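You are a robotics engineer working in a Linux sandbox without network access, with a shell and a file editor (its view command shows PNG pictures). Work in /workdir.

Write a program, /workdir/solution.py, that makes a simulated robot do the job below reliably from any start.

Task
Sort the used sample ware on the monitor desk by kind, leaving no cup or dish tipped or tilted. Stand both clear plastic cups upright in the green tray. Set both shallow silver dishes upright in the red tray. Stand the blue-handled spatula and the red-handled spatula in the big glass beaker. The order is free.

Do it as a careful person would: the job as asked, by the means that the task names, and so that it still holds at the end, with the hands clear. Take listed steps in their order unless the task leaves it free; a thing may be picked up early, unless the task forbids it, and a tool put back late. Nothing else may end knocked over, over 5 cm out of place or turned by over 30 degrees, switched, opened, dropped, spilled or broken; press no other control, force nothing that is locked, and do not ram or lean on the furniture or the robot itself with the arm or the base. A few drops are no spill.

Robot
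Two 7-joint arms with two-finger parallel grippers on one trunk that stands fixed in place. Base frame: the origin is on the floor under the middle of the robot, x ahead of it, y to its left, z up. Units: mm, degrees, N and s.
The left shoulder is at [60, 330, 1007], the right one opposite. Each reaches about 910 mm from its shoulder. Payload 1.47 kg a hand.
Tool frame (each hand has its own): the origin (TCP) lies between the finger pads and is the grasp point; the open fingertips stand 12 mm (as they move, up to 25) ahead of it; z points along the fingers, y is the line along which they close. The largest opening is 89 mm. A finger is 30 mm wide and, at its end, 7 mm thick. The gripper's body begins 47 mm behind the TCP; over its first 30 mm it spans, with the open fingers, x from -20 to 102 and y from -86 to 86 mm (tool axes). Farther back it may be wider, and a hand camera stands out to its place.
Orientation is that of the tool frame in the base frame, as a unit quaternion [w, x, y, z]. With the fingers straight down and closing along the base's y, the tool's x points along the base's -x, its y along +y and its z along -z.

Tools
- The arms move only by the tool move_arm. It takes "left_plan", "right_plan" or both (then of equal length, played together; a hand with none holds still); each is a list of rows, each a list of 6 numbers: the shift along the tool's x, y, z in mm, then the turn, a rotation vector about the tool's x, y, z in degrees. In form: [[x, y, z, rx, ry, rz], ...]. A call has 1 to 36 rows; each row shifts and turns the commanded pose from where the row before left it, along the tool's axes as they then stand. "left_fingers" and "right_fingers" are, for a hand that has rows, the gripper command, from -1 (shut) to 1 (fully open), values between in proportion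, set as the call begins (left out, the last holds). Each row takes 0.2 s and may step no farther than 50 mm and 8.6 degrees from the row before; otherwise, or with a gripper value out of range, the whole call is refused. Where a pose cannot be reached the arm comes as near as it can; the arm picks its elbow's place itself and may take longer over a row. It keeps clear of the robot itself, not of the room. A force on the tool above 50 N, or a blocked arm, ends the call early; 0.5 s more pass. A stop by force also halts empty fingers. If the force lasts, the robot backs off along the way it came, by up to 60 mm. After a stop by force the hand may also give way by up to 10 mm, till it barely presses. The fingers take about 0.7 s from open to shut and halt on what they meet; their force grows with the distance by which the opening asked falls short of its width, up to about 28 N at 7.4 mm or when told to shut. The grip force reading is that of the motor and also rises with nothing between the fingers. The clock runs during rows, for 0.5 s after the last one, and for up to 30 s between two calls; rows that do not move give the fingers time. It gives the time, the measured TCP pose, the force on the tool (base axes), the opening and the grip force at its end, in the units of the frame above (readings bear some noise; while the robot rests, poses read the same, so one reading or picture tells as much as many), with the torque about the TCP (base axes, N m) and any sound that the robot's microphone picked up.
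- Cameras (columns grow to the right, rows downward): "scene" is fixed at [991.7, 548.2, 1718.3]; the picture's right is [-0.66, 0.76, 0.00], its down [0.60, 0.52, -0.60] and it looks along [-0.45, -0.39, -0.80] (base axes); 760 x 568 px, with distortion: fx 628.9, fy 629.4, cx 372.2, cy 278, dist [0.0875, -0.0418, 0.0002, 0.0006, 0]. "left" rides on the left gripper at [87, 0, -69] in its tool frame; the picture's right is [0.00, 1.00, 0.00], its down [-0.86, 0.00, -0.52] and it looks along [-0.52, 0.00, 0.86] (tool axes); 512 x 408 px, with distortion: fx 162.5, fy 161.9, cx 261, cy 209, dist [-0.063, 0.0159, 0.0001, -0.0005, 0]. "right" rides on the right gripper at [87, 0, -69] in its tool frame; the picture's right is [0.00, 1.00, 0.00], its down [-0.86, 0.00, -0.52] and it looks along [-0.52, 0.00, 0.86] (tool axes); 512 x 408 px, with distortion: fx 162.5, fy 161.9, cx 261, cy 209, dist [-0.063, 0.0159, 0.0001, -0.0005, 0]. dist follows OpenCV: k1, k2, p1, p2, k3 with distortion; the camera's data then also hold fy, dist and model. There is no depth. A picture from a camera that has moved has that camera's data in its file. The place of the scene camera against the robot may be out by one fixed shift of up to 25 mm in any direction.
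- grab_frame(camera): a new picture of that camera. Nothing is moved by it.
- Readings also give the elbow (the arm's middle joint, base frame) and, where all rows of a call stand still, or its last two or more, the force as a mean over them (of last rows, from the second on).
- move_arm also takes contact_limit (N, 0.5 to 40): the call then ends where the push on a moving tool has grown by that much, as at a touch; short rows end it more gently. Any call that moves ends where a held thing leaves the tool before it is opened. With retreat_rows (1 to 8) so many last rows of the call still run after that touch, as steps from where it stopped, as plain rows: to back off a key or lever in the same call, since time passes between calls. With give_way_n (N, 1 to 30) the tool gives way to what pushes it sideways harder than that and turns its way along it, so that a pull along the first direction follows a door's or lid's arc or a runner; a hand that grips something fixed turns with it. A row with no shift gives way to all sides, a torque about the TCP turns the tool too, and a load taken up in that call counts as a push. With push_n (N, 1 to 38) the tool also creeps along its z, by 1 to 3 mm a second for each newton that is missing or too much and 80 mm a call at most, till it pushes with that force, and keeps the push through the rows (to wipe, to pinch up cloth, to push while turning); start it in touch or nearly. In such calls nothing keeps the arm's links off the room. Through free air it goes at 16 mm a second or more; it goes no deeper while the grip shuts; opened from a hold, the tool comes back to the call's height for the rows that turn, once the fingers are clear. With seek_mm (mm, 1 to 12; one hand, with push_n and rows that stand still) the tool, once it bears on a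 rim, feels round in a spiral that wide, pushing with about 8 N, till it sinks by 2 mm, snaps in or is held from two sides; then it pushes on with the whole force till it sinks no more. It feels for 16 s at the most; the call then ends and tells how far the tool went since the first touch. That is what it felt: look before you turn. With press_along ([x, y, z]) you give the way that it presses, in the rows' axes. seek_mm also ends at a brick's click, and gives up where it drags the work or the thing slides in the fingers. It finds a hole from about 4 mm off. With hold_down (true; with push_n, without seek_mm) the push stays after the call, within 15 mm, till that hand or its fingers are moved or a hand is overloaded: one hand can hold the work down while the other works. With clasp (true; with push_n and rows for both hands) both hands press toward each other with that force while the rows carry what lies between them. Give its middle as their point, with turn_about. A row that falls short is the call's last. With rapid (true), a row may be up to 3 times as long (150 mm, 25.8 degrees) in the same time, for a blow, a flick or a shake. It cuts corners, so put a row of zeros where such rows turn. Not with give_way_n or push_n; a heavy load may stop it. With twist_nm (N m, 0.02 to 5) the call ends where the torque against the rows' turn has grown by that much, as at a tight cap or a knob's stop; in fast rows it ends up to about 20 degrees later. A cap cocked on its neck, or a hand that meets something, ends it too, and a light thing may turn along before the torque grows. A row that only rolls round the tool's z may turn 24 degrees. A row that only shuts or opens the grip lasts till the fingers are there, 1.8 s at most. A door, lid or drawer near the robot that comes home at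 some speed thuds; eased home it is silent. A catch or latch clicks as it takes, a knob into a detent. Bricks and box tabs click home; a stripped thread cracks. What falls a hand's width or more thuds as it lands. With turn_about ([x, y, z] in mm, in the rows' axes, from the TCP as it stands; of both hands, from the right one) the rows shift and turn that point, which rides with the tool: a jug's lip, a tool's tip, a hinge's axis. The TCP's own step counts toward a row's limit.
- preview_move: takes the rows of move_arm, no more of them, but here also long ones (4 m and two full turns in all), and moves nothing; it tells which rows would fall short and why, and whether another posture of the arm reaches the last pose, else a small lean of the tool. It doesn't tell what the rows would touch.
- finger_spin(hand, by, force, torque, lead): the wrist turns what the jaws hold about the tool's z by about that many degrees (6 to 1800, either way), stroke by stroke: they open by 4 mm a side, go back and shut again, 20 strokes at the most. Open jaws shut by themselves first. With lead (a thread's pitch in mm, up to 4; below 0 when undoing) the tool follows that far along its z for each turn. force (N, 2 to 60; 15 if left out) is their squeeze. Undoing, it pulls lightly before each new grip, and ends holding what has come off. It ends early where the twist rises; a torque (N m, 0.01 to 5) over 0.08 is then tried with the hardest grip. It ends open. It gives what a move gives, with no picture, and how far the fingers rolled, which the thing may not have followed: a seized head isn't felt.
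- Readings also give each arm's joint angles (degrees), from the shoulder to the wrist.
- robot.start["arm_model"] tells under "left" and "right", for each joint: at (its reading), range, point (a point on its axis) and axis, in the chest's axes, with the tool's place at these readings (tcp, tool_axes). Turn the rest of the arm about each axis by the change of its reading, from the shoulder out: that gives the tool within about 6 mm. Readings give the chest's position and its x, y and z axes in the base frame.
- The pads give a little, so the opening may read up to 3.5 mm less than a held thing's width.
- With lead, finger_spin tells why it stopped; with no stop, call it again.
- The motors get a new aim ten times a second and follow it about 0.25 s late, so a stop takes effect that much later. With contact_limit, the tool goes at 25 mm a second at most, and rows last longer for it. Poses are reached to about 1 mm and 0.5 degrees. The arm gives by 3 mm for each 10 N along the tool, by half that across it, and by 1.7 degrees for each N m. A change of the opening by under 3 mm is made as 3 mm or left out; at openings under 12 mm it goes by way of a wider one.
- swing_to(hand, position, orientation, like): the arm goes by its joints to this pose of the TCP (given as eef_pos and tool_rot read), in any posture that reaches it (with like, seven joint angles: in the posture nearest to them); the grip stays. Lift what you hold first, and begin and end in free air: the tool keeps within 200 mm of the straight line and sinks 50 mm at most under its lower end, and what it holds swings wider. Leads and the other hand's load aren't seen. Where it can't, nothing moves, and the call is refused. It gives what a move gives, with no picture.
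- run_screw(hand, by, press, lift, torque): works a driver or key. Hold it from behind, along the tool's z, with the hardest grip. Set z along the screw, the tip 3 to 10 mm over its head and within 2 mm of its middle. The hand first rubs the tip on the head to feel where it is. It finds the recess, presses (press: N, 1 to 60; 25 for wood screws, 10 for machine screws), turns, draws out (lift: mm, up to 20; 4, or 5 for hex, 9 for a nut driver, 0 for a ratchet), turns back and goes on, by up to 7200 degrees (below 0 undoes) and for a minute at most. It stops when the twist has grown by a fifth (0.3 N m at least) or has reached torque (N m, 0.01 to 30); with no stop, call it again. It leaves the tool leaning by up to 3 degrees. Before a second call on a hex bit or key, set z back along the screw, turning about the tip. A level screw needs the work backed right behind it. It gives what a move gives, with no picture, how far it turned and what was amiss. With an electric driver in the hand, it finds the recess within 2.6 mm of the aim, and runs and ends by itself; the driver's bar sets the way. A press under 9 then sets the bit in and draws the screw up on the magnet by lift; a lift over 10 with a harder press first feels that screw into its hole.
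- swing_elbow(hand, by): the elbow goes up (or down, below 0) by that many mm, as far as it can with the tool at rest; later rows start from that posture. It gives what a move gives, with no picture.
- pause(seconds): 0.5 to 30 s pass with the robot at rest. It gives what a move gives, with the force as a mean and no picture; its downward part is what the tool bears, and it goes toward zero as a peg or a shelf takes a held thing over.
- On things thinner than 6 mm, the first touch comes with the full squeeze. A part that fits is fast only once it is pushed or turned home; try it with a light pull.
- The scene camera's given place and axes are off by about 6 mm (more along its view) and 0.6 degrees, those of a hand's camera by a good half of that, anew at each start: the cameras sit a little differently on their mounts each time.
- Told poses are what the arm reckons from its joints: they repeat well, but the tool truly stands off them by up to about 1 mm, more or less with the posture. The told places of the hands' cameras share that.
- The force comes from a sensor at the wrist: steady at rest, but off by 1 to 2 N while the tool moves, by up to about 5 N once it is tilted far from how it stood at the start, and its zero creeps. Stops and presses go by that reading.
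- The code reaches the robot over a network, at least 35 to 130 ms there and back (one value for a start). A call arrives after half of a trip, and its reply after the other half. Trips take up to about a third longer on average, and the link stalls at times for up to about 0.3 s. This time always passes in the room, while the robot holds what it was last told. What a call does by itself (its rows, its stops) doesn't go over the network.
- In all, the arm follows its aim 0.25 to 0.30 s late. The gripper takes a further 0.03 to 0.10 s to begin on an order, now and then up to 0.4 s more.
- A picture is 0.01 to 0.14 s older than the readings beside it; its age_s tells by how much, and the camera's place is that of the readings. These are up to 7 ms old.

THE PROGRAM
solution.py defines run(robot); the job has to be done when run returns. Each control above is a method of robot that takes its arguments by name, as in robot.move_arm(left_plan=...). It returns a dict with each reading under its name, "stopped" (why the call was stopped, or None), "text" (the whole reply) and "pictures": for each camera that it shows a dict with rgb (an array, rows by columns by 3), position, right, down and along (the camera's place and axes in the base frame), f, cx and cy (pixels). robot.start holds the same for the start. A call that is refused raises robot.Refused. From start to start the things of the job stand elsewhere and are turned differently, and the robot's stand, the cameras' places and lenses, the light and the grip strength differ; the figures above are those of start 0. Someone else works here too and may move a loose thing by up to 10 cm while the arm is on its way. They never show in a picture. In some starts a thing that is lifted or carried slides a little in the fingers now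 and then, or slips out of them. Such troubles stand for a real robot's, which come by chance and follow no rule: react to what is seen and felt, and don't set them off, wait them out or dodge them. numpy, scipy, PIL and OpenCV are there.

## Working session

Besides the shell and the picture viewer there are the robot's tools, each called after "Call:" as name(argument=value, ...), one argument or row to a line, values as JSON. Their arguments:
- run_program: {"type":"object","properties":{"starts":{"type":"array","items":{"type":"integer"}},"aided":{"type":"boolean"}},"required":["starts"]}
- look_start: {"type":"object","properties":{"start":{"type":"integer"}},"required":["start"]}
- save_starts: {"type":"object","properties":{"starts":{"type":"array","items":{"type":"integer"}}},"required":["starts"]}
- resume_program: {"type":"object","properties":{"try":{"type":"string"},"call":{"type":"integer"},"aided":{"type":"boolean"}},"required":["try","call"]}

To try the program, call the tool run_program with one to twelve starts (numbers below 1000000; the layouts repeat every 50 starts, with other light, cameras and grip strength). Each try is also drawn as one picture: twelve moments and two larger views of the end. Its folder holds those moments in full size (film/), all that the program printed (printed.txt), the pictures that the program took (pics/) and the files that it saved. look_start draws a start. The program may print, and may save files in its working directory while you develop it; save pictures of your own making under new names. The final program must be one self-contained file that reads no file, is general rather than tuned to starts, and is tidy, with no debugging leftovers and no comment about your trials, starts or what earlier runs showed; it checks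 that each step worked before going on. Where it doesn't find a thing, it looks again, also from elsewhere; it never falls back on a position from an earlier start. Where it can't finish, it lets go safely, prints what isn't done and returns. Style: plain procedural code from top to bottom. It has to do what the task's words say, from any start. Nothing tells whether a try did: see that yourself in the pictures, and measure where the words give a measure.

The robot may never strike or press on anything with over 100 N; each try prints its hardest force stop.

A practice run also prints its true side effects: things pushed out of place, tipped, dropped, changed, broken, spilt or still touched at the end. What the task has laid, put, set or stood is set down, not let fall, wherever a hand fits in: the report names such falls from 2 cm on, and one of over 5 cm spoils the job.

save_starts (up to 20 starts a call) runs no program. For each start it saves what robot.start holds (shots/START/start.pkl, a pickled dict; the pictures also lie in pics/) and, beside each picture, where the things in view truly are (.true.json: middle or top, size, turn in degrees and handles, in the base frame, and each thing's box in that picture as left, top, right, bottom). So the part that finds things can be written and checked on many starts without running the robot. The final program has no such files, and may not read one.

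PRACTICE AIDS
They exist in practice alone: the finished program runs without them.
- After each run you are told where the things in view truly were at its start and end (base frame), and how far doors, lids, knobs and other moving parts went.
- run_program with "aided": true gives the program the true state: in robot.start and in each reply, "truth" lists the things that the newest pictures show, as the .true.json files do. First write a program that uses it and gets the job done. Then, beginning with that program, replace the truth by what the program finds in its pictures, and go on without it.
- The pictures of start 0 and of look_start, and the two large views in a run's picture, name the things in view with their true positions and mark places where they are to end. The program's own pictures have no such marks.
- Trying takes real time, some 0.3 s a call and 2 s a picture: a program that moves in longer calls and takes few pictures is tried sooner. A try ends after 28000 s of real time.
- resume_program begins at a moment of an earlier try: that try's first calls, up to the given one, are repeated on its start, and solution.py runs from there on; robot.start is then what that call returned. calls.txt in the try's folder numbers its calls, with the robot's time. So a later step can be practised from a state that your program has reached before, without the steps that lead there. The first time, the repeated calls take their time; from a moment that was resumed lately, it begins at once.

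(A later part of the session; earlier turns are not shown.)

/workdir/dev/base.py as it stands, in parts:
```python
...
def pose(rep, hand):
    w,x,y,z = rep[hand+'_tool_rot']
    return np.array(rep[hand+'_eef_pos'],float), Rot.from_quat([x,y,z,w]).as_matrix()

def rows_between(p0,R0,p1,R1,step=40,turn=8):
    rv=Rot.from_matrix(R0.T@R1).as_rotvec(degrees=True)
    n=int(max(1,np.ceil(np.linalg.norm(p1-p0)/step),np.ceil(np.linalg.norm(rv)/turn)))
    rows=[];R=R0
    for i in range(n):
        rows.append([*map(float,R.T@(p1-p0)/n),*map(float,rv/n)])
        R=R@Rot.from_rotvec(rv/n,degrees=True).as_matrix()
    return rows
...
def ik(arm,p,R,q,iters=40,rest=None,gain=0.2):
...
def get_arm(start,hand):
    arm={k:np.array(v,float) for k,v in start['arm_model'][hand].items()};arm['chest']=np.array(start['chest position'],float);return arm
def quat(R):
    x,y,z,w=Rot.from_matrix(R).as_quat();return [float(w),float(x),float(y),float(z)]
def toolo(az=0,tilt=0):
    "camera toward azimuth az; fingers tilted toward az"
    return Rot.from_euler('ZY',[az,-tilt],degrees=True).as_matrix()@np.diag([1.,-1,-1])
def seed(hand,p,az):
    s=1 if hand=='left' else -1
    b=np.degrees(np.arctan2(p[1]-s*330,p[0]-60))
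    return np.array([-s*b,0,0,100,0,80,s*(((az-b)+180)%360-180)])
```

View /workdir/dev/z.png

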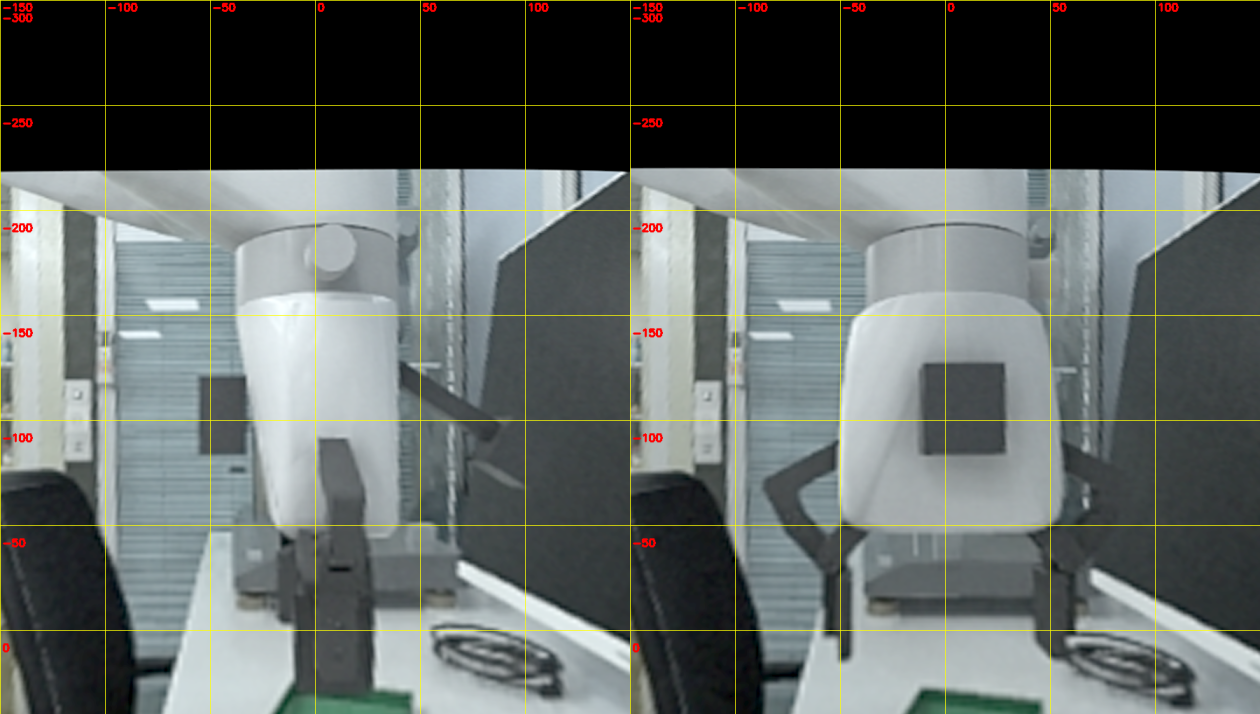

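```bash
cd /workdir; cat > dev/exp_head.py <<'E'
class Bot:
    def __init__(s,robot):
        s.robot=robot;s.rep=robot.start;s.arms={h:get_arm(s.rep,h) for h in ('left','right')};s.cmd={h:pose(s.rep,h) for h in s.arms};s.pics=[];s.T={}
        s.upd()
    def upd(s):
        s.truth=s.rep.get('truth',[])
    def note(s,tag,hand):
        rep=s.rep;s.upd()
        print(tag,hand[0],rep[hand+'_eef_pos'],np.round(rep[hand+'_joint angles']).astype(int),'gap',rep[hand+'_finger_gap'],rep[hand+'_gripper_force'],'F',rep[hand+'_contact_force'],(rep['stopped'] or '')[:60],rep['time_s'],[l for l in rep['text'].split('\n') if 'sound' in l or 'heard' in l])
    def go(s,hand,p,R=None,step=40,**kw):
        p0,R0=s.cmd[hand];R=R0 if R is None else R;p=np.array(p,float)
        s.rep=s.robot.move_arm(**{hand+'_plan':rows_between(p0,R0,p,R,step)},**kw)
        s.cmd[hand]=pose(s.rep,hand) if s.rep['stopped'] else (p,R)
        s.note(f'go {p.round()}',hand)
    def swing(s,hand,p,R,az):
        p=np.array(p,float);q,e=ik(s.arms[hand],p,R,seed(hand,p,az),rest=0)
        s.rep=s.robot.swing_to(hand=hand,position=[float(v) for v in p],orientation=quat(R),like=[float(v) for v in q[0]])
        s.cmd[hand]=(p,R);s.note(f'swing {p.round()}',hand)
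    def grip(s,hand,gap):
        s.rep=s.robot.move_arm(**{hand+'_plan':[[0]*6]*2,hand+'_fingers':float(np.clip(gap/44.5-1,-1,1))});s.note(f'grip {gap}',hand)
    def pic(s,cam,tag=''):
        r=s.robot.grab_frame(camera=cam);s.truth=r['truth']
        s.pics.append(dict(cam=cam,tag=tag,pic=r['pictures'][cam],truth=r['truth'],rep={k:v for k,v in s.rep.items() if k not in('truth','pictures','text')}))
    def show(s,name):
        for t in s.truth:
            if name in t['name'] and 'centre' in t: print('    T',t['name'],t['centre'],'yaw',t['yaw'],'tilt',t['tilt'],t['foot_top_z'],t['size'])
    def save(s): pickle.dump(s.pics,open('pics.pkl','wb'))
E
cat dev/base.py dev/exp_head.py > solution.py; cat >> solution.py <<'E'
def run(robot):
    b=Bot(robot)
    b.swing('right',[400,-450,1100],toolo(),0);b.swing('left',[400,450,1100],toolo(),0)
    for hand,s in(('left',1),('right',-1)):
        for x,y,z,az,tilt in[(470,440,1020,0,25),(600,330,1000,80,0),(560,170,1000,-70,10),(480,40,1020,-20,25)]:
            b.swing(hand,[x,s*y,z],toolo(s*az,tilt),s*az);b.pic(hand)
        b.swing(hand,[400,s*450,1100],toolo(),0)
    b.pic('scene')
    b.save()
E
```

```text
(no output)
```

Call:
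run_program(
  starts=[0,1,2,3,4,5,6,7,8,9,10,11],
  aided=true,
)

```text
start 0: the program ran to its end; ended at 34 s after 21 calls; force stops 0; side effects: none; picture: runs/005_start0/film.png
truly, at the start (base frame, mm): tall sample cup middle [673.0, 30.0, 828.0], turned 77.0 degrees; passed tray top [626.0, 530.0, 788.0], turned 72.0 degrees; sample cup middle [638.0, 222.0, 821.0], turned -39.0 degrees; weighing dish middle [520.0, 150.0, 793.0], turned -90.0 degrees; rejected tray top [547.0, -336.0, 788.0], turned -74.0 degrees; weighing dish middle [710.0, -130.0, 793.0], turned -90.0 degrees; lab spatula middle [539.0, -32.0, 791.0], turned -97.0 degrees; mixing beaker middle [517.0, 305.0, 831.0], turned -37.0 degrees; lab spatula middle [604.0, -15.0, 791.0], turned 103.0 degrees
truly, at the end (base frame, mm): tall sample cup middle [673.0, 30.0, 828.0], turned 77.0 degrees; passed tray top [626.0, 530.0, 788.0], turned 72.0 degrees; sample cup middle [638.0, 222.0, 821.0], turned -39.0 degrees; weighing dish middle [520.0, 150.0, 793.0], turned -90.0 degrees; rejected tray top [547.0, -336.0, 788.0], turned -74.0 degrees; weighing dish middle [710.0, -130.0, 793.0], turned -90.0 degrees; lab spatula middle [539.0, -32.0, 791.0], turned -97.0 degrees; mixing beaker middle [517.0, 305.0, 831.0], turned -37.0 degrees; lab spatula middle [604.0, -15.0, 791.0], turned 103.0 degrees; rejected tray middle [547.0, -336.0, 796.0], turned -74.0 degrees; die plug knob middle [713.0, -644.0, 1052.0], slid to 0.0 (shut 0.0, open 35.0); melt flow tester start button middle [569.0, -692.0, 847.0], slid to -0.0 (shut 0.0, open 4.0); passed tray middle [626.0, 530.0, 796.0], turned 72.0 degrees; melt flow tester heat button middle [569.0, -726.0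, 847.0], slid to -0.0 (shut 0.0, open 4.0); melt flow tester purge button middle [569.0, -760.0, 847.0], slid to -0.0 (shut 0.0, open 4.0)
truly, parts that move: die plug knob slides from 0 (shut) to 35 (open) mm: 0 at the start, 0 to 0 on the way, 0 at the end; melt flow tester start button slides from 0 (shut) to 4 (open) mm: -0 at the start, -0 to -0 on the way, -0 at the end; melt flow tester heat button slides from 0 (shut) to 4 (open) mm: -0 at the start, -0 to -0 on the way, -0 at the end; melt flow tester purge button slides from 0 (shut) to 4 (open) mm: -0 at the start, -0 to -0 on the way, -0 at the end; computer power button slides from 0 (shut) to 4 (open) mm: -0 at the start, -0 to -0 on the way, -0 at the end; melt flow tester cut button slides from 0 (shut) to 4 (open) mm: -0 at the start, -0 to -0 on the way, -0 at the end
swing [ 400. -450. 1100.] r [399.9, -449.9, 1100.2] [-18 -23  -1 117   0  85 -19] gap 88.8 0.1 F [0.0, -0.5, 0.0]  3.4 []
swing [ 400.  450. 1100.] l [400.1, 450.0, 1099.8] [-19 -22  -1 117   0  85 -19] gap 88.8 0.0 F [0.2, -0.3, -0.1]  6.9 []
swing [ 470.  440. 1020.] l [470.2, 440.0, 1019.8] [-17 -27  -1 143  11  41 -24] gap 88.8 0.0 F [0.0, 0.2, -0.1]  8.6 []
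swing [ 600.  330. 1000.] l [600.5, 329.8, 999.7] [-2 13  2 96  0 72 80] gap 88.8 0.0 F [-0.2, 0.1, 0.2]  11.6 []
swing [ 560.  170. 1000.] l [559.6, 170.0, 999.9] [  9   5   6 107   9  62 -59] gap 88.8 0.0 F [0.2, -0.1, -0.1]  15.2 []
swing [ 480.   40. 1020.] l [479.7, 39.5, 1019.9] [ 35 -10   2 127 -11  39  24] gap 88.8 0.0 F [0.2, 0.0, 0.1]  17.8 []
swing [ 400.  450. 1100.] l [399.8, 450.3, 1099.8] [-19 -22  -1 117   0  85 -19] gap 88.8 0.0 F [0.2, 0.0, 0.2]  19.9 []
swing [ 470. -440. 1020.] r [470.0, -440.4, 1019.8] [-17 -27  -1 142  10  42 -24] gap 88.8 0.3 F [0.5, -0.1, -0.2]  21.7 []
swing [ 600. -330. 1000.] r [600.1, -329.6, 1000.3] [-3 12  3 96 -1 72 80] gap 88.8 0.1 F [0.5, -0.9, -0.2]  24.7 []
swing [ 560. -170. 1000.] r [559.8, -170.3, 999.9] [  8   5   7 107   8  62 -59] gap 88.8 0.0 F [0.5, -0.2, -0.1]  28.4 []
swing [ 480.  -40. 1020.] r [480.1, -39.8, 1019.9] [ 31 -10   6 127 -10  39  23] gap 88.8 0.1 F [0.8, -0.5, 0.1]  30.9 []
swing [ 400. -450. 1100.] r [400.2, -449.6, 1100.3] [-18 -22  -1 117   0  85 -19] gap 88.8 0.1 F [0.7, -0.4, -0.5]  33.7 []

start 1: the program ran to its end; ended at 33 s after 21 calls; force stops 0; side effects: none; picture: runs/005_start1/film.png
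truly, at the start (base frame, mm): tall sample cup middle [607.0, -31.0, 828.0], turned -85.0 degrees; passed tray top [678.0, 356.0, 788.0], turned -133.0 degrees; sample cup middle [614.0, 43.0, 821.0], turned 3.0 degrees; weighing dish middle [520.0, 50.0, 793.0], turned -90.0 degrees; rejected tray top [526.0, -411.0, 788.0], turned -47.0 degrees; weighing dish middle [710.0, -230.0, 793.0], turned -90.0 degrees; lab spatula middle [516.0, -220.0, 791.0], turned -28.0 degrees; mixing beaker middle [748.0, 10.0, 831.0], turned 156.0 degrees; lab spatula middle [504.0, -105.0, 791.0], turned 148.0 degrees
truly, at the end (base frame, mm): tall sample cup middle [607.0, -31.0, 828.0], turned -85.0 degrees; passed tray top [678.0, 356.0, 788.0], turned -133.0 degrees; sample cup middle [614.0, 43.0, 821.0], turned 3.0 degrees; weighing dish middle [520.0, 50.0, 793.0], turned -90.0 degrees; rejected tray top [526.0, -411.0, 788.0], turned -47.0 degrees; weighing dish middle [710.0, -230.0, 793.0], turned -90.0 degrees; lab spatula middle [516.0, -220.0, 791.0], turned -28.0 degrees; mixing beaker middle [748.0, 10.0, 831.0], turned 156.0 degrees; lab spatula middle [504.0, -105.0, 791.0], turned 148.0 degrees; rejected tray middle [526.0, -411.0, 796.0], turned -47.0 degrees; passed tray middle [678.0, 356.0, 796.0], turned -133.0 degrees
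truly, parts that move: die plug knob slides from 0 (shut) to 35 (open) mm: 0 at the start, 0 to 0 on the way, 0 at the end; computer power button slides from 0 (shut) to 4 (open) mm: -0 at the start, -0 to -0 on the way, -0 at the end; melt flow tester start button slides from 0 (shut) to 4 (open) mm: -0 at the start, -0 to -0 on the way, -0 at the end; melt flow tester heat button slides from 0 (shut) to 4 (open) mm: -0 at the start, -0 to -0 on the way, -0 at the end
swing [ 400. -450. 1100.] r [400.1, -449.6, 1099.7] [-18 -22  -1 117   0  86 -19] gap 88.8 0.0 F [-0.4, 0.3, 0.3]  3.3 []
swing [ 400.  450. 1100.] l [399.7, 449.9, 1100.2] [-18 -22  -1 117   0  85 -19] gap 88.8 0.1 F [-0.1, 0.2, 0.2]  6.5 []
swing [ 470.  440. 1020.] l [470.1, 439.8, 1020.1] [-17 -27  -1 142  11  42 -24] gap 88.8 0.0 F [-0.2, -0.4, 0.0]  8.3 []
swing [ 600.  330. 1000.] l [600.6, 329.9, 1000.8] [-3 13  4 96 -1 72 81] gap 88.8 0.1 F [-0.3, 0.3, 0.1]  11.2 []
swing [ 560.  170. 1000.] l [559.4, 170.0, 999.9] [  6   5   9 108   8  62 -59] gap 88.8 0.1 F [0.0, 0.0, 0.2]  14.8 []
swing [ 480.   40. 1020.] l [479.5, 39.7, 1020.4] [ 33 -10   4 127 -10  39  23] gap 88.8 0.1 F [-0.3, -0.7, 0.1]  17.4 []
swing [ 400.  450. 1100.] l [399.9, 450.4, 1100.4] [-18 -22  -1 117   0  85 -19] gap 88.8 0.2 F [-0.3, 0.0, 0.2]  19.5 []
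swing [ 470. -440. 1020.] r [470.3, -440.3, 1020.0] [-17 -27  -1 143  11  41 -24] gap 88.8 0.1 F [-0.9, -0.3, 0.6]  21.2 []
swing [ 600. -330. 1000.] r [600.6, -329.9, 1000.2] [-3 13  4 96 -1 72 81] gap 88.8 0.1 F [-0.3, 0.4, 0.3]  24.2 []
swing [ 560. -170. 1000.] r [559.5, -170.3, 1000.4] [  7   5   8 107   8  62 -59] gap 88.8 0.1 F [-0.3, 0.0, 0.0]  27.8 []
swing [ 480.  -40. 1020.] r [479.6, -39.9, 1020.2] [ 35 -10   2 127 -11  39  24] gap 88.8 0.0 F [-0.5, 0.2, 0.2]  30.4 []
swing [ 400. -450. 1100.] r [399.5, -450.3, 1100.2] [-18 -22  -1 117   0  85 -19] gap 88.8 0.1 F [-0.6, 0.2, -0.2]  32.5 []

start 2: the program ran to its end; ended at 35 s after 21 calls; force stops 0; side effects: none; picture: runs/005_start2/film.png
truly, at the start (base frame, mm): tall sample cup middle [592.0, 47.0, 828.0], turned 70.0 degrees; passed tray top [634.0, 415.0, 788.0], turned -179.0 degrees; sample cup middle [612.0, 202.0, 821.0], turned 152.0 degrees; weighing dish middle [481.0, 190.0, 793.0], turned 176.0 degrees; rejected tray top [500.0, -356.0, 788.0], turned -85.0 degrees; weighing dish middle [710.0, -130.0, 793.0], turned -90.0 degrees; lab spatula middle [530.0, 30.0, 791.0], turned -90.0 degrees; mixing beaker middle [767.0, 45.0, 831.0], turned -87.0 degrees; lab spatula middle [637.0, -29.0, 791.0], turned -164.0 degrees
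truly, at the end (base frame, mm): tall sample cup middle [592.0, 47.0, 828.0], turned 70.0 degrees; passed tray top [634.0, 415.0, 788.0], turned -179.0 degrees; sample cup middle [612.0, 202.0, 821.0], turned 152.0 degrees; weighing dish middle [481.0, 190.0, 793.0], turned 176.0 degrees; rejected tray top [500.0, -356.0, 788.0], turned -85.0 degrees; weighing dish middle [710.0, -130.0, 793.0], turned -90.0 degrees; lab spatula middle [530.0, 30.0, 791.0], turned -90.0 degrees; mixing beaker middle [767.0, 45.0, 831.0], turned -87.0 degrees; lab spatula middle [637.0, -29.0, 791.0], turned -164.0 degrees; rejected tray middle [500.0, -356.0, 796.0], turned -85.0 degrees; melt flow tester start button middle [569.0, -692.0, 847.0], slid to -0.0 (shut 0.0, open 4.0); passed tray middle [634.0, 415.0, 796.0], turned -179.0 degrees; melt flow tester heat button middle [569.0, -726.0, 847.0], slid to -0.0 (shut 0.0, open 4.0); melt flow tester purge button middle [569.0, -760.0, 847.0], slid to -0.0 (shut 0.0, open 4.0)
truly, parts that move: die plug knob slides from 0 (shut) to 35 (open) mm: 0 at the start, 0 to 0 on the way, 0 at the end; melt flow tester start button slides from 0 (shut) to 4 (open) mm: -0 at the start, -0 to -0 on the way, -0 at the end; melt flow tester heat button slides from 0 (shut) to 4 (open) mm: -0 at the start, -0 to -0 on the way, -0 at the end; melt flow tester purge button slides from 0 (shut) to 4 (open) mm: -0 at the start, -0 to -0 on the way, -0 at the end; computer power button slides from 0 (shut) to 4 (open) mm: -0 at the start, -0 to -0 on the way, -0 at the end; melt flow tester cut button slides from 0 (shut) to 4 (open) mm: -0 at the start, -0 to -0 on the way, -0 at the end; melt flow tester power switch turns from 0 (shut) to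 24 (open) degrees: -0 at the start, -0 to -0 on the way, -0 at the end
swing [ 400. -450. 1100.] r [399.3, -450.3, 1099.9] [-17 -22  -2 117  -1  85 -19] gap 88.7 0.1 F [0.2, -0.2, -0.1]  3.4 []
swing [ 400.  450. 1100.] l [400.2, 450.5, 1099.9] [-18 -22  -1 117   0  85 -19] gap 88.7 0.0 F [-0.1, 0.2, 0.0]  6.6 []
swing [ 470.  440. 1020.] l [469.7, 440.2, 1019.7] [-17 -27  -1 143  11  41 -24] gap 88.7 0.0 F [-0.1, 0.0, 0.1]  8.5 []
swing [ 600.  330. 1000.] l [600.1, 330.2, 999.9] [-3 12  3 96 -1 71 80] gap 88.7 0.0 F [0.0, 0.3, -0.1]  11.7 []
swing [ 560.  170. 1000.] l [559.8, 170.2, 1000.3] [  8   5   7 107   8  62 -58] gap 88.7 0.1 F [0.0, 0.1, 0.0]  15.4 []
swing [ 480.   40. 1020.] l [479.9, 40.4, 1019.6] [ 34 -10   2 128 -10  39  23] gap 88.7 0.1 F [-0.1, 0.1, 0.0]  18.3 []
swing [ 400.  450. 1100.] l [400.2, 450.0, 1100.2] [-18 -22  -1 117   0  85 -19] gap 88.7 0.1 F [-0.5, 0.2, -0.1]  20.6 []
swing [ 470. -440. 1020.] r [470.3, -440.1, 1019.4] [-17 -27  -1 142  11  41 -24] gap 88.7 0.1 F [-0.1, 0.2, 0.6]  22.3 []
swing [ 600. -330. 1000.] r [600.3, -329.8, 999.8] [-3 13  3 96 -1 72 81] gap 88.7 0.1 F [-0.2, 0.3, -0.2]  25.4 []
swing [ 560. -170. 1000.] r [559.9, -170.2, 999.7] [  8   5   7 108   8  62 -59] gap 88.7 0.0 F [0.0, 0.3, 0.1]  29.4 []
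swing [ 480.  -40. 1020.] r [479.5, -39.7, 1020.5] [ 34 -10   3 127 -10  39  24] gap 88.7 0.0 F [0.1, 0.1, 0.4]  32.2 []
swing [ 400. -450. 1100.] r [400.2, -449.4, 1100.3] [-18 -22  -1 117   0  85 -19] gap 88.7 0.1 F [-0.2, 0.4, -0.2]  35.2 []

start 3: the program ran to its end; ended at 33 s after 21 calls; force stops 0; side effects: none; picture: runs/005_start3/film.png
truly, at the start (base frame, mm): tall sample cup middle [674.0, 53.0, 828.0], turned -166.0 degrees; passed tray top [620.0, 504.0, 788.0], turned -15.0 degrees; sample cup middle [662.0, 225.0, 821.0], turned -132.0 degrees; weighing dish middle [501.0, 177.0, 793.0], turned 5.0 degrees; rejected tray top [517.0, -292.0, 788.0], turned -95.0 degrees; weighing dish middle [710.0, -130.0, 793.0], turned -90.0 degrees; lab spatula middle [568.0, -78.0, 791.0], turned -178.0 degrees; mixing beaker middle [756.0, 187.0, 831.0], turned 96.0 degrees; lab spatula middle [587.0, 86.0, 791.0], turned 104.0 degrees; rejected tray middle [517.0, -292.0, 796.0], turned -95.0 degrees
truly, at the end (base frame, mm): tall sample cup middle [674.0, 53.0, 828.0], turned -166.0 degrees; passed tray top [620.0, 504.0, 788.0], turned -15.0 degrees; sample cup middle [662.0, 225.0, 821.0], turned -132.0 degrees; weighing dish middle [501.0, 177.0, 793.0], turned 5.0 degrees; rejected tray top [517.0, -292.0, 788.0], turned -95.0 degrees; weighing dish middle [710.0, -130.0, 793.0], turned -90.0 degrees; lab spatula middle [568.0, -78.0, 791.0], turned -178.0 degrees; mixing beaker middle [756.0, 187.0, 831.0], turned 96.0 degrees; lab spatula middle [587.0, 86.0, 791.0], turned 104.0 degrees; rejected tray middle [517.0, -292.0, 796.0], turned -95.0 degrees; passed tray middle [620.0, 504.0, 796.0], turned -15.0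 degrees; melt flow tester start button middle [569.0, -692.0, 847.0], slid to -0.0 (shut 0.0, open 4.0); melt flow tester heat button middle [569.0, -726.0, 847.0], slid to -0.0 (shut 0.0, open 4.0); melt flow tester purge button middle [569.0, -760.0, 847.0], slid to -0.0 (shut 0.0, open 4.0)
truly, parts that move: die plug knob slides from 0 (shut) to 35 (open) mm: 0 at the start, 0 to 0 on the way, 0 at the end; melt flow tester start button slides from 0 (shut) to 4 (open) mm: -0 at the start, -0 to -0 on the way, -0 at the end; melt flow tester heat button slides from 0 (shut) to 4 (open) mm: -0 at the start, -0 to -0 on the way, -0 at the end; melt flow tester purge button slides from 0 (shut) to 4 (open) mm: -0 at the start, -0 to -0 on the way, -0 at the end; computer power button slides from 0 (shut) to 4 (open) mm: -0 at the start, -0 to -0 on the way, -0 at the end; melt flow tester cut button slides from 0 (shut) to 4 (open) mm: -0 at the start, -0 to -0 on the way, -0 at the end; melt flow tester power switch turns from 0 (shut) to 24 (open) degrees: -0 at the start, -0 to -0 on the way, -0 at the end
swing [ 400. -450. 1100.] r [399.8, -449.8, 1099.8] [-18 -23  -1 117   0  85 -19] gap 88.8 0.1 F [-0.4, -0.1, 0.0]  3.3 []
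swing [ 400.  450. 1100.] l [399.4, 450.1, 1100.2] [-19 -22  -1 117   0  86 -19] gap 88.8 0.0 F [-0.2, -0.2, -0.3]  6.5 []
swing [ 470.  440. 1020.] l [470.2, 440.4, 1020.6] [-17 -27  -1 142  11  41 -24] gap 88.8 0.0 F [0.0, 0.1, 0.0]  8.2 []
swing [ 600.  330. 1000.] l [600.2, 329.9, 1000.0] [-3 13  4 96 -1 72 80] gap 88.8 0.1 F [0.2, 0.1, 0.1]  11.4 []
swing [ 560.  170. 1000.] l [560.2, 169.9, 1000.2] [  6   5   8 107   8  62 -59] gap 88.8 0.0 F [0.1, 0.0, 0.1]  15.2 []
swing [ 480.   40. 1020.] l [479.7, 40.4, 1020.1] [ 33 -10   3 127 -10  39  23] gap 88.8 0.1 F [0.2, 0.1, 0.1]  17.7 []
swing [ 400.  450. 1100.] l [399.5, 450.6, 1099.7] [-19 -22  -1 117   0  85 -19] gap 88.8 0.0 F [-0.2, 0.0, 0.1]  19.8 []
swing [ 470. -440. 1020.] r [469.9, -440.1, 1020.2] [-17 -27  -1 142  11  41 -24] gap 88.8 0.0 F [-0.3, -0.6, -0.6]  21.5 []
swing [ 600. -330. 1000.] r [599.8, -329.6, 1000.2] [-3 12  4 96 -1 72 81] gap 88.8 0.1 F [0.0, 0.2, 0.1]  24.5 []
swing [ 560. -170. 1000.] r [559.8, -170.0, 1000.0] [  7   5   8 107   9  62 -59] gap 88.8 0.0 F [-0.3, -0.5, 0.0]  28.2 []
swing [ 480.  -40. 1020.] r [480.0, -40.3, 1019.6] [ 35 -10   2 128 -11  39  24] gap 88.8 0.1 F [-0.3, -0.6, -0.6]  30.7 []
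swing [ 400. -450. 1100.] r [399.9, -450.2, 1100.5] [-19 -22   0 117   0  85 -19] gap 88.8 0.0 F [-0.2, -0.3, 0.3]  32.9 []

start 4: the program ran to its end; ended at 33 s after 21 calls; force stops 0; side effects: none; picture: runs/005_start4/film.png
truly, at the start (base frame, mm): tall sample cup middle [626.0, -75.0, 828.0], turned 173.0 degrees; passed tray top [588.0, 415.0, 788.0], turned 147.0 degrees; sample cup middle [629.0, 87.0, 821.0], turned -154.0 degrees; weighing dish middle [526.0, 62.0, 793.0], turned -2.0 degrees; rejected tray top [653.0, -399.0, 788.0], turned -162.0 degrees; weighing dish middle [710.0, -230.0, 793.0], turned -90.0 degrees; lab spatula middle [518.0, -54.0, 791.0], turned -26.0 degrees; mixing beaker middle [740.0, 233.0, 831.0], turned 134.0 degrees; lab spatula middle [530.0, -150.0, 791.0], turned 0.0 degrees
truly, at the end (base frame, mm): tall sample cup middle [626.0, -75.0, 828.0], turned 173.0 degrees; passed tray top [588.0, 415.0, 788.0], turned 147.0 degrees; sample cup middle [629.0, 87.0, 821.0], turned -154.0 degrees; weighing dish middle [526.0, 62.0, 793.0], turned -2.0 degrees; rejected tray top [653.0, -399.0, 788.0], turned -162.0 degrees; weighing dish middle [710.0, -230.0, 793.0], turned -90.0 degrees; lab spatula middle [518.0, -54.0, 791.0], turned -26.0 degrees; mixing beaker middle [740.0, 233.0, 831.0], turned 134.0 degrees; lab spatula middle [530.0, -150.0, 791.0], turned 0.0 degrees; passed tray middle [588.0, 415.0, 796.0], turned 147.0 degrees; rejected tray middle [653.0, -399.0, 796.0], turned -162.0 degrees
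truly, parts that move: computer power button slides from 0 (shut) to 4 (open) mm: -0 at the start, -0 to -0 on the way, -0 at the end; melt flow tester start button slides from 0 (shut) to 4 (open) mm: -0 at the start, -0 to -0 on the way, -0 at the end; melt flow tester heat button slides from 0 (shut) to 4 (open) mm: -0 at the start, -0 to -0 on the way, -0 at the end
swing [ 400. -450. 1100.] r [399.9, -450.0, 1100.1] [-18 -22  -1 117   0  85 -19] gap 88.9 0.1 F [0.2, 0.1, 0.3]  3.3 []
swing [ 400.  450. 1100.] l [400.0, 449.7, 1099.7] [-19 -22  -1 117   0  85 -19] gap 88.9 0.0 F [-0.1, -0.1, -0.4]  6.5 []
swing [ 470.  440. 1020.] l [470.1, 439.9, 1019.7] [-17 -27  -1 142  11  41 -24] gap 88.9 0.0 F [-0.3, -0.4, 0.1]  8.2 []
swing [ 600.  330. 1000.] l [600.2, 329.9, 999.6] [-3 12  3 96 -1 71 80] gap 88.9 0.0 F [-0.5, -0.3, -0.2]  11.2 []
swing [ 560.  170. 1000.] l [560.1, 169.8, 1000.3] [  7   5   8 107   8  62 -59] gap 88.9 0.0 F [0.0, -0.1, -0.2]  14.9 []
swing [ 480.   40. 1020.] l [479.8, 39.8, 1020.1] [ 32 -10   4 128 -10  38  23] gap 88.9 0.1 F [0.0, -0.3, 0.5]  17.4 []
swing [ 400.  450. 1100.] l [400.0, 450.1, 1099.8] [-18 -22  -1 117   0  85 -19] gap 88.9 0.1 F [-0.1, -0.1, -0.1]  20.2 []
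swing [ 470. -440. 1020.] r [470.2, -440.0, 1020.0] [-17 -27  -1 142  11  41 -24] gap 88.9 0.1 F [0.2, 0.0, 0.0]  21.9 []
swing [ 600. -330. 1000.] r [600.7, -329.8, 1000.5] [ 1 12 -1 96  0 72 80] gap 88.9 0.0 F [0.2, -0.1, 0.3]  24.9 []
swing [ 560. -170. 1000.] r [560.5, -169.5, 999.6] [  6   5   9 107   8  62 -59] gap 88.9 0.1 F [-0.1, 0.0, -0.1]  28.5 []
swing [ 480.  -40. 1020.] r [479.6, -39.6, 1019.9] [ 32 -10   5 128 -10  38  23] gap 88.9 0.1 F [-0.3, -0.2, -0.3]  31.1 []
swing [ 400. -450. 1100.] r [399.4, -450.3, 1100.4] [-18 -22  -1 117   0  85 -19] gap 88.9 0.0 F [0.1, 0.1, -0.1]  33.2 []

start 5: the program ran to its end; ended at 32 s after 21 calls; force stops 0; side effects: none; picture: runs/005_start5/film.png
truly, at the start (base frame, mm): tall sample cup middle [636.0, 43.0, 828.0], turned 23.0 degrees; passed tray top [581.0, 458.0, 788.0], turned -139.0 degrees; sample cup middle [674.0, 176.0, 821.0], turned 1.0 degrees; weighing dish middle [525.0, 211.0, 793.0], turned 90.0 degrees; rejected tray top [585.0, -369.0, 788.0], turned -179.0 degrees; weighing dish middle [710.0, -130.0, 793.0], turned -90.0 degrees; lab spatula middle [528.0, 5.0, 791.0], turned 52.0 degrees; mixing beaker middle [777.0, 381.0, 831.0], turned -98.0 degrees; lab spatula middle [524.0, -129.0, 791.0], turned 39.0 degrees; passed tray middle [581.0, 458.0, 796.0], turned -139.0 degrees
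truly, at the end (base frame, mm): tall sample cup middle [636.0, 43.0, 828.0], turned 23.0 degrees; passed tray top [581.0, 458.0, 788.0], turned -139.0 degrees; sample cup middle [674.0, 176.0, 821.0], turned 1.0 degrees; weighing dish middle [525.0, 211.0, 793.0], turned 90.0 degrees; rejected tray top [585.0, -369.0, 788.0], turned -179.0 degrees; weighing dish middle [710.0, -130.0, 793.0], turned -90.0 degrees; lab spatula middle [528.0, 5.0, 791.0], turned 52.0 degrees; mixing beaker middle [777.0, 381.0, 831.0], turned -98.0 degrees; lab spatula middle [524.0, -129.0, 791.0], turned 39.0 degrees; passed tray middle [581.0, 458.0, 796.0], turned -139.0 degrees; rejected tray middle [585.0, -369.0, 796.0], turned -179.0 degrees; melt flow tester start button middle [569.0, -692.0, 847.0], slid to -0.0 (shut 0.0, open 4.0); melt flow tester heat button middle [569.0, -726.0, 847.0], slid to -0.0 (shut 0.0, open 4.0); melt flow tester purge button middle [569.0, -760.0, 847.0], slid to -0.0 (shut 0.0, open 4.0)
truly, parts that move: die plug knob slides from 0 (shut) to 35 (open) mm: 0 at the start, 0 to 0 on the way, 0 at the end; melt flow tester start button slides from 0 (shut) to 4 (open) mm: -0 at the start, -0 to -0 on the way, -0 at the end; melt flow tester heat button slides from 0 (shut) to 4 (open) mm: -0 at the start, -0 to -0 on the way, -0 at the end; melt flow tester purge button slides from 0 (shut) to 4 (open) mm: -0 at the start, -0 to -0 on the way, -0 at the end; computer power button slides from 0 (shut) to 4 (open) mm: -0 at the start, -0 to -0 on the way, -0 at the end; melt flow tester cut button slides from 0 (shut) to 4 (open) mm: -0 at the start, -0 to -0 on the way, -0 at the end; melt flow tester power switch turns from 0 (shut) to 24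 (open) degrees: -0 at the start, -0 to -0 on the way, -0 at the end
swing [ 400. -450. 1100.] r [399.6, -449.9, 1100.1] [-17 -23  -2 117  -1  85 -19] gap 88.7 0.1 F [-0.1, 0.0, 0.3]  3.2 []
swing [ 400.  450. 1100.] l [399.8, 450.2, 1099.6] [-18 -22  -1 117   0  85 -19] gap 88.7 0.1 F [-0.1, 0.0, 0.3]  6.4 []
swing [ 470.  440. 1020.] l [469.8, 440.2, 1019.8] [-17 -27  -1 143  11  41 -24] gap 88.7 0.1 F [-0.2, -0.2, -0.5]  8.1 []
swing [ 600.  330. 1000.] l [600.4, 329.5, 999.8] [-3 13  4 96 -1 72 81] gap 88.7 0.0 F [-0.3, 0.4, 0.3]  11.0 []
swing [ 560.  170. 1000.] l [560.1, 169.7, 999.7] [  7   5   8 107   9  62 -59] gap 88.7 0.1 F [0.2, -0.1, 0.8]  14.6 []
swing [ 480.   40. 1020.] l [480.1, 39.8, 1020.2] [ 34 -10   2 128 -11  39  23] gap 88.7 0.0 F [0.4, -0.8, 0.0]  17.1 []
swing [ 400.  450. 1100.] l [399.5, 450.3, 1100.4] [-19 -22  -1 117   0  85 -19] gap 88.7 0.1 F [-0.4, 0.0, -0.1]  19.0 []
swing [ 470. -440. 1020.] r [469.9, -440.2, 1020.3] [-16 -27  -2 143  10  41 -24] gap 88.7 0.1 F [2.1, -0.4, 0.7]  20.7 []
swing [ 600. -330. 1000.] r [599.9, -329.8, 999.7] [-3 12  4 96 -1 71 80] gap 88.7 0.1 F [-0.2, -0.1, 0.1]  23.7 []
swing [ 560. -170. 1000.] r [560.2, -169.7, 1000.2] [  6   5   8 107   8  63 -58] gap 88.7 0.0 F [0.0, -0.3, 0.4]  27.3 []
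swing [ 480.  -40. 1020.] r [479.8, -39.9, 1019.5] [ 33 -10   3 128 -10  39  24] gap 88.7 0.2 F [1.8, -0.5, 0.9]  29.8 []
swing [ 400. -450. 1100.] r [400.9, -449.5, 1100.0] [-18 -22  -1 117   0  85 -19] gap 88.7 0.1 F [-0.1, 0.0, 0.1]  32.4 []

start 6: the program ran to its end; ended at 34 s after 21 calls; force stops 0; side effects: none; picture: runs/005_start6/film.png
truly, at the start (base frame, mm): tall sample cup middle [554.0, -36.0, 828.0], turned 18.0 degrees; passed tray top [529.0, 380.0, 788.0], turned 98.0 degrees; sample cup middle [673.0, 76.0, 821.0], turned -62.0 degrees; weighing dish middle [520.0, 150.0, 793.0], turned -90.0 degrees; rejected tray top [598.0, -367.0, 788.0], turned -75.0 degrees; weighing dish middle [710.0, -130.0, 793.0], turned -90.0 degrees; lab spatula middle [529.0, 50.0, 791.0], turned -165.0 degrees; mixing beaker middle [743.0, 380.0, 831.0], turned -18.0 degrees; lab spatula middle [539.0, -119.0, 791.0], turned 157.0 degrees
truly, at the end (base frame, mm): tall sample cup middle [554.0, -36.0, 828.0], turned 18.0 degrees; passed tray top [529.0, 380.0, 788.0], turned 98.0 degrees; sample cup middle [673.0, 76.0, 821.0], turned -62.0 degrees; weighing dish middle [520.0, 150.0, 793.0], turned -90.0 degrees; rejected tray top [598.0, -367.0, 788.0], turned -75.0 degrees; weighing dish middle [710.0, -130.0, 793.0], turned -90.0 degrees; lab spatula middle [529.0, 50.0, 791.0], turned -165.0 degrees; mixing beaker middle [743.0, 380.0, 831.0], turned -18.0 degrees; lab spatula middle [539.0, -119.0, 791.0], turned 157.0 degrees; passed tray middle [529.0, 380.0, 796.0], turned 98.0 degrees; die plug knob middle [713.0, -644.0, 1052.0], slid to 0.0 (shut 0.0, open 35.0); rejected tray middle [598.0, -367.0, 796.0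], turned -75.0 degrees; melt flow tester start button middle [569.0, -692.0, 847.0], slid to -0.0 (shut 0.0, open 4.0); melt flow tester heat button middle [569.0, -726.0, 847.0], slid to -0.0 (shut 0.0, open 4.0); melt flow tester purge button middle [569.0, -760.0, 847.0], slid to -0.0 (shut 0.0, open 4.0)
truly, parts that move: die plug knob slides from 0 (shut) to 35 (open) mm: 0 at the start, 0 to 0 on the way, 0 at the end; melt flow tester start button slides from 0 (shut) to 4 (open) mm: -0 at the start, -0 to -0 on the way, -0 at the end; melt flow tester heat button slides from 0 (shut) to 4 (open) mm: -0 at the start, -0 to -0 on the way, -0 at the end; melt flow tester purge button slides from 0 (shut) to 4 (open) mm: -0 at the start, -0 to -0 on the way, -0 at the end; computer power button slides from 0 (shut) to 4 (open) mm: -0 at the start, -0 to -0 on the way, -0 at the end; melt flow tester cut button slides from 0 (shut) to 4 (open) mm: -0 at the start, -0 to -0 on the way, -0 at the end
swing [ 400. -450. 1100.] r [399.8, -450.0, 1100.1] [-18 -23  -2 117  -1  85 -19] gap 88.8 0.0 F [0.1, 0.1, -0.2]  3.2 []
swing [ 400.  450. 1100.] l [399.9, 450.1, 1099.9] [-18 -22  -1 117   0  85 -19] gap 88.8 0.0 F [0.2, -0.3, 0.0]  6.4 []
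swing [ 470.  440. 1020.] l [470.1, 440.2, 1020.5] [-17 -27  -1 142  11  41 -25] gap 88.8 0.0 F [-0.5, -0.6, 0.4]  8.1 []
swing [ 600.  330. 1000.] l [600.7, 329.9, 999.6] [-3 13  4 96 -1 72 80] gap 88.8 0.1 F [0.0, 0.1, 0.2]  11.1 []
swing [ 560.  170. 1000.] l [559.9, 169.5, 1000.2] [  6   5   9 107   8  62 -58] gap 88.8 0.1 F [0.1, 0.3, 0.7]  14.7 []
swing [ 480.   40. 1020.] l [480.2, 39.5, 1020.0] [ 31 -10   5 128  -9  38  22] gap 88.8 0.0 F [-0.3, 0.0, 0.1]  17.3 []
swing [ 400.  450. 1100.] l [400.3, 449.8, 1100.2] [-19 -22  -1 117   0  85 -19] gap 88.8 0.2 F [-0.3, 0.0, -0.3]  20.1 []
swing [ 470. -440. 1020.] r [470.3, -440.1, 1020.3] [-16 -27  -1 142  10  41 -24] gap 88.8 0.1 F [0.0, -0.1, -0.3]  21.8 []
swing [ 600. -330. 1000.] r [599.7, -330.0, 999.8] [-3 12  3 96 -1 71 81] gap 88.8 0.0 F [0.3, -0.3, 0.0]  24.7 []
swing [ 560. -170. 1000.] r [560.1, -170.2, 1000.2] [  7   5   8 107   8  62 -59] gap 88.8 0.1 F [0.3, -0.2, -0.2]  28.3 []
swing [ 480.  -40. 1020.] r [480.4, -40.0, 1020.2] [ 34 -10   3 128 -10  39  24] gap 88.8 0.1 F [-0.1, -0.2, -0.3]  30.8 []
swing [ 400. -450. 1100.] r [400.4, -449.6, 1099.9] [-18 -22  -1 117   0  85 -19] gap 88.8 0.0 F [0.4, -0.1, -0.3]  33.6 []

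start 7: the program ran to its end; ended at 34 s after 21 calls; force stops 0; side effects: none; picture: runs/005_start7/film.png
truly, at the start (base frame, mm): tall sample cup middle [673.0, 10.0, 828.0], turned -90.0 degrees; passed tray top [547.0, 382.0, 788.0], turned 177.0 degrees; sample cup middle [655.0, 158.0, 821.0], turned -70.0 degrees; weighing dish middle [564.0, 210.0, 793.0], turned -4.0 degrees; rejected tray top [666.0, -310.0, 788.0], turned 86.0 degrees; weighing dish middle [710.0, -130.0, 793.0], turned -90.0 degrees; lab spatula middle [549.0, 34.0, 791.0], turned 176.0 degrees; mixing beaker middle [715.0, 348.0, 831.0], turned -166.0 degrees; lab spatula middle [540.0, -79.0, 791.0], turned 33.0 degrees; melt flow tester start button middle [569.0, -692.0, 847.0], slid to -0.0 (shut 0.0, open 4.0); melt flow tester heat button middle [569.0, -726.0, 847.0], slid to -0.0 (shut 0.0, open 4.0); melt flow tester purge button middle [569.0, -760.0, 847.0], slid to -0.0 (shut 0.0, open 4.0); melt flow tester cut button middle [569.0, -794.0, 847.0], slid to -0.0 (shut 0.0, open 4.0); melt flow tester power switch middle [568.0, -827.0, 846.0], turned to -0.0 degrees (shut 0.0, open 24.0); passed tray middle [547.0, 382.0, 796.0], turned 177.0 degrees
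truly, at the end (base frame, mm): tall sample cup middle [673.0, 10.0, 828.0], turned -90.0 degrees; passed tray top [547.0, 382.0, 788.0], turned 177.0 degrees; sample cup middle [655.0, 158.0, 821.0], turned -70.0 degrees; weighing dish middle [564.0, 210.0, 793.0], turned -4.0 degrees; rejected tray top [666.0, -310.0, 788.0], turned 86.0 degrees; weighing dish middle [710.0, -130.0, 793.0], turned -90.0 degrees; lab spatula middle [549.0, 34.0, 791.0], turned 176.0 degrees; mixing beaker middle [715.0, 348.0, 831.0], turned -166.0 degrees; lab spatula middle [540.0, -79.0, 791.0], turned 33.0 degrees; passed tray middle [547.0, 382.0, 796.0], turned 177.0 degrees; melt flow tester start button middle [569.0, -692.0, 847.0], slid to -0.0 (shut 0.0, open 4.0); melt flow tester heat button middle [569.0, -726.0, 847.0], slid to -0.0 (shut 0.0, open 4.0); rejected tray middle [666.0, -310.0, 796.0], turned 86.0 degrees; melt flow tester purge button middle [569.0, -760.0, 847.0], slid to -0.0 (shut 0.0, open 4.0)
truly, parts that move: melt flow tester start button slides from 0 (shut) to 4 (open) mm: -0 at the start, -0 to -0 on the way, -0 at the end; melt flow tester heat button slides from 0 (shut) to 4 (open) mm: -0 at the start, -0 to -0 on the way, -0 at the end; melt flow tester purge button slides from 0 (shut) to 4 (open) mm: -0 at the start, -0 to -0 on the way, -0 at the end; melt flow tester cut button slides from 0 (shut) to 4 (open) mm: -0 at the start, -0 to -0 on the way, -0 at the end; melt flow tester power switch turns from 0 (shut) to 24 (open) degrees: -0 at the start, -0 to -0 on the way, -0 at the end; computer power button slides from 0 (shut) to 4 (open) mm: -0 at the start, -0 to -0 on the way, -0 at the end
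swing [ 400. -450. 1100.] r [399.9, -450.0, 1100.2] [-17 -22  -2 117  -1  85 -18] gap 88.8 0.0 F [0.1, -0.1, 0.2]  4.1 []
swing [ 400.  450. 1100.] l [400.0, 450.1, 1099.5] [-19 -22  -1 117   0  85 -19] gap 88.8 0.1 F [-0.1, 0.0, 0.3]  7.3 []
swing [ 470.  440. 1020.] l [469.5, 439.9, 1019.8] [-17 -27  -1 143  10  41 -24] gap 88.8 0.1 F [0.3, -0.4, 0.1]  9.0 []
swing [ 600.  330. 1000.] l [600.1, 329.9, 1000.4] [-3 12  4 96 -1 72 81] gap 88.8 0.2 F [-0.1, -0.1, 0.4]  11.9 []
swing [ 560.  170. 1000.] l [560.0, 170.1, 999.7] [  7   5   8 107   8  62 -59] gap 88.8 0.0 F [0.2, -0.3, 0.5]  15.6 []
swing [ 480.   40. 1020.] l [480.1, 40.1, 1019.9] [ 35 -10   2 128 -11  39  23] gap 88.8 0.2 F [0.1, -0.5, 0.2]  18.1 []
swing [ 400.  450. 1100.] l [400.1, 450.4, 1100.1] [-19 -23  -1 117   0  85 -19] gap 88.8 0.1 F [-0.5, -0.5, 0.3]  20.0 []
swing [ 470. -440. 1020.] r [469.5, -439.7, 1019.9] [-16 -27  -1 143  10  41 -24] gap 88.8 0.0 F [-0.3, 0.0, -0.9]  21.7 []
swing [ 600. -330. 1000.] r [599.5, -329.9, 1000.2] [-2 12  3 96 -1 71 80] gap 88.8 0.1 F [-0.2, 0.2, 0.3]  24.6 []
swing [ 560. -170. 1000.] r [559.9, -170.2, 1000.2] [  8   5   7 107   8  62 -59] gap 88.8 0.0 F [-0.5, 0.2, -0.2]  28.2 []
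swing [ 480.  -40. 1020.] r [479.6, -39.8, 1020.0] [ 35 -10   2 127 -11  39  24] gap 88.8 0.0 F [-0.7, 0.1, -0.5]  30.8 []
swing [ 400. -450. 1100.] r [400.5, -449.9, 1100.1] [-19 -22   0 117   0  85 -19] gap 88.8 0.0 F [-0.3, 0.1, 0.1]  33.5 []

start 8: the program ran to its end; ended at 33 s after 21 calls; force stops 0; side effects: none; picture: runs/005_start8/film.png
truly, at the start (base frame, mm): tall sample cup middle [663.0, 126.0, 828.0], turned 91.0 degrees; passed tray top [570.0, 548.0, 788.0], turned 163.0 degrees; sample cup middle [674.0, 192.0, 821.0], turned 57.0 degrees; weighing dish middle [520.0, 150.0, 793.0], turned -90.0 degrees; rejected tray top [663.0, -372.0, 788.0], turned -90.0 degrees; weighing dish middle [710.0, -130.0, 793.0], turned -90.0 degrees; lab spatula middle [530.0, 30.0, 791.0], turned -90.0 degrees; mixing beaker middle [770.0, 268.0, 831.0], turned -66.0 degrees; lab spatula middle [458.0, -104.0, 791.0], turned 100.0 degrees
truly, at the end (base frame, mm): tall sample cup middle [663.0, 126.0, 828.0], turned 91.0 degrees; passed tray top [570.0, 548.0, 788.0], turned 163.0 degrees; sample cup middle [674.0, 192.0, 821.0], turned 57.0 degrees; weighing dish middle [520.0, 150.0, 793.0], turned -90.0 degrees; rejected tray top [663.0, -372.0, 788.0], turned -90.0 degrees; weighing dish middle [710.0, -130.0, 793.0], turned -90.0 degrees; lab spatula middle [530.0, 30.0, 791.0], turned -90.0 degrees; mixing beaker middle [770.0, 268.0, 831.0], turned -66.0 degrees; lab spatula middle [458.0, -104.0, 791.0], turned 100.0 degrees; passed tray middle [570.0, 548.0, 796.0], turned 163.0 degrees; die plug knob middle [713.0, -644.0, 1052.0], slid to 0.0 (shut 0.0, open 35.0); melt flow tester start button middle [569.0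, -692.0, 847.0], slid to -0.0 (shut 0.0, open 4.0); melt flow tester heat button middle [569.0, -726.0, 847.0], slid to -0.0 (shut 0.0, open 4.0); rejected tray middle [663.0, -372.0, 796.0], turned -90.0 degrees; melt flow tester purge button middle [569.0, -760.0, 847.0], slid to -0.0 (shut 0.0, open 4.0)
truly, parts that move: die plug knob slides from 0 (shut) to 35 (open) mm: 0 at the start, 0 to 0 on the way, 0 at the end; melt flow tester start button slides from 0 (shut) to 4 (open) mm: -0 at the start, -0 to -0 on the way, -0 at the end; melt flow tester heat button slides from 0 (shut) to 4 (open) mm: -0 at the start, -0 to -0 on the way, -0 at the end; melt flow tester purge button slides from 0 (shut) to 4 (open) mm: -0 at the start, -0 to -0 on the way, -0 at the end; computer power button slides from 0 (shut) to 4 (open) mm: -0 at the start, -0 to -0 on the way, -0 at the end; melt flow tester cut button slides from 0 (shut) to 4 (open) mm: -0 at the start, -0 to -0 on the way, -0 at the end
swing [ 400. -450. 1100.] r [400.0, -450.6, 1100.0] [-18 -22  -1 117   0  85 -19] gap 88.8 0.1 F [0.3, 0.3, 0.1]  3.4 []
swing [ 400.  450. 1100.] l [399.7, 449.7, 1099.9] [-18 -22  -1 117   0  85 -19] gap 88.8 0.0 F [0.1, -0.3, 0.2]  6.9 []
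swing [ 470.  440. 1020.] l [469.9, 439.9, 1019.8] [-17 -27  -1 143  11  41 -25] gap 88.8 0.0 F [-0.1, -0.4, -0.4]  8.6 []
swing [ 600.  330. 1000.] l [600.1, 329.8, 1000.4] [-3 12  3 96 -1 71 81] gap 88.8 0.1 F [-0.1, 0.0, 0.8]  11.6 []
swing [ 560.  170. 1000.] l [560.4, 169.7, 1000.0] [  7   5   8 107   8  62 -59] gap 88.8 0.1 F [-0.1, -0.2, 0.1]  15.2 []
swing [ 480.   40. 1020.] l [480.1, 39.8, 1020.2] [ 35 -10   2 127 -10  39  23] gap 88.8 0.1 F [-0.3, -0.3, -0.2]  17.7 []
swing [ 400.  450. 1100.] l [399.9, 450.5, 1100.2] [-18 -22  -1 117   0  85 -19] gap 88.8 0.1 F [0.1, -0.1, 0.1]  19.8 []
swing [ 470. -440. 1020.] r [470.3, -440.2, 1020.4] [-17 -27  -1 142  11  41 -24] gap 88.8 0.1 F [0.7, -0.1, 0.3]  21.5 []
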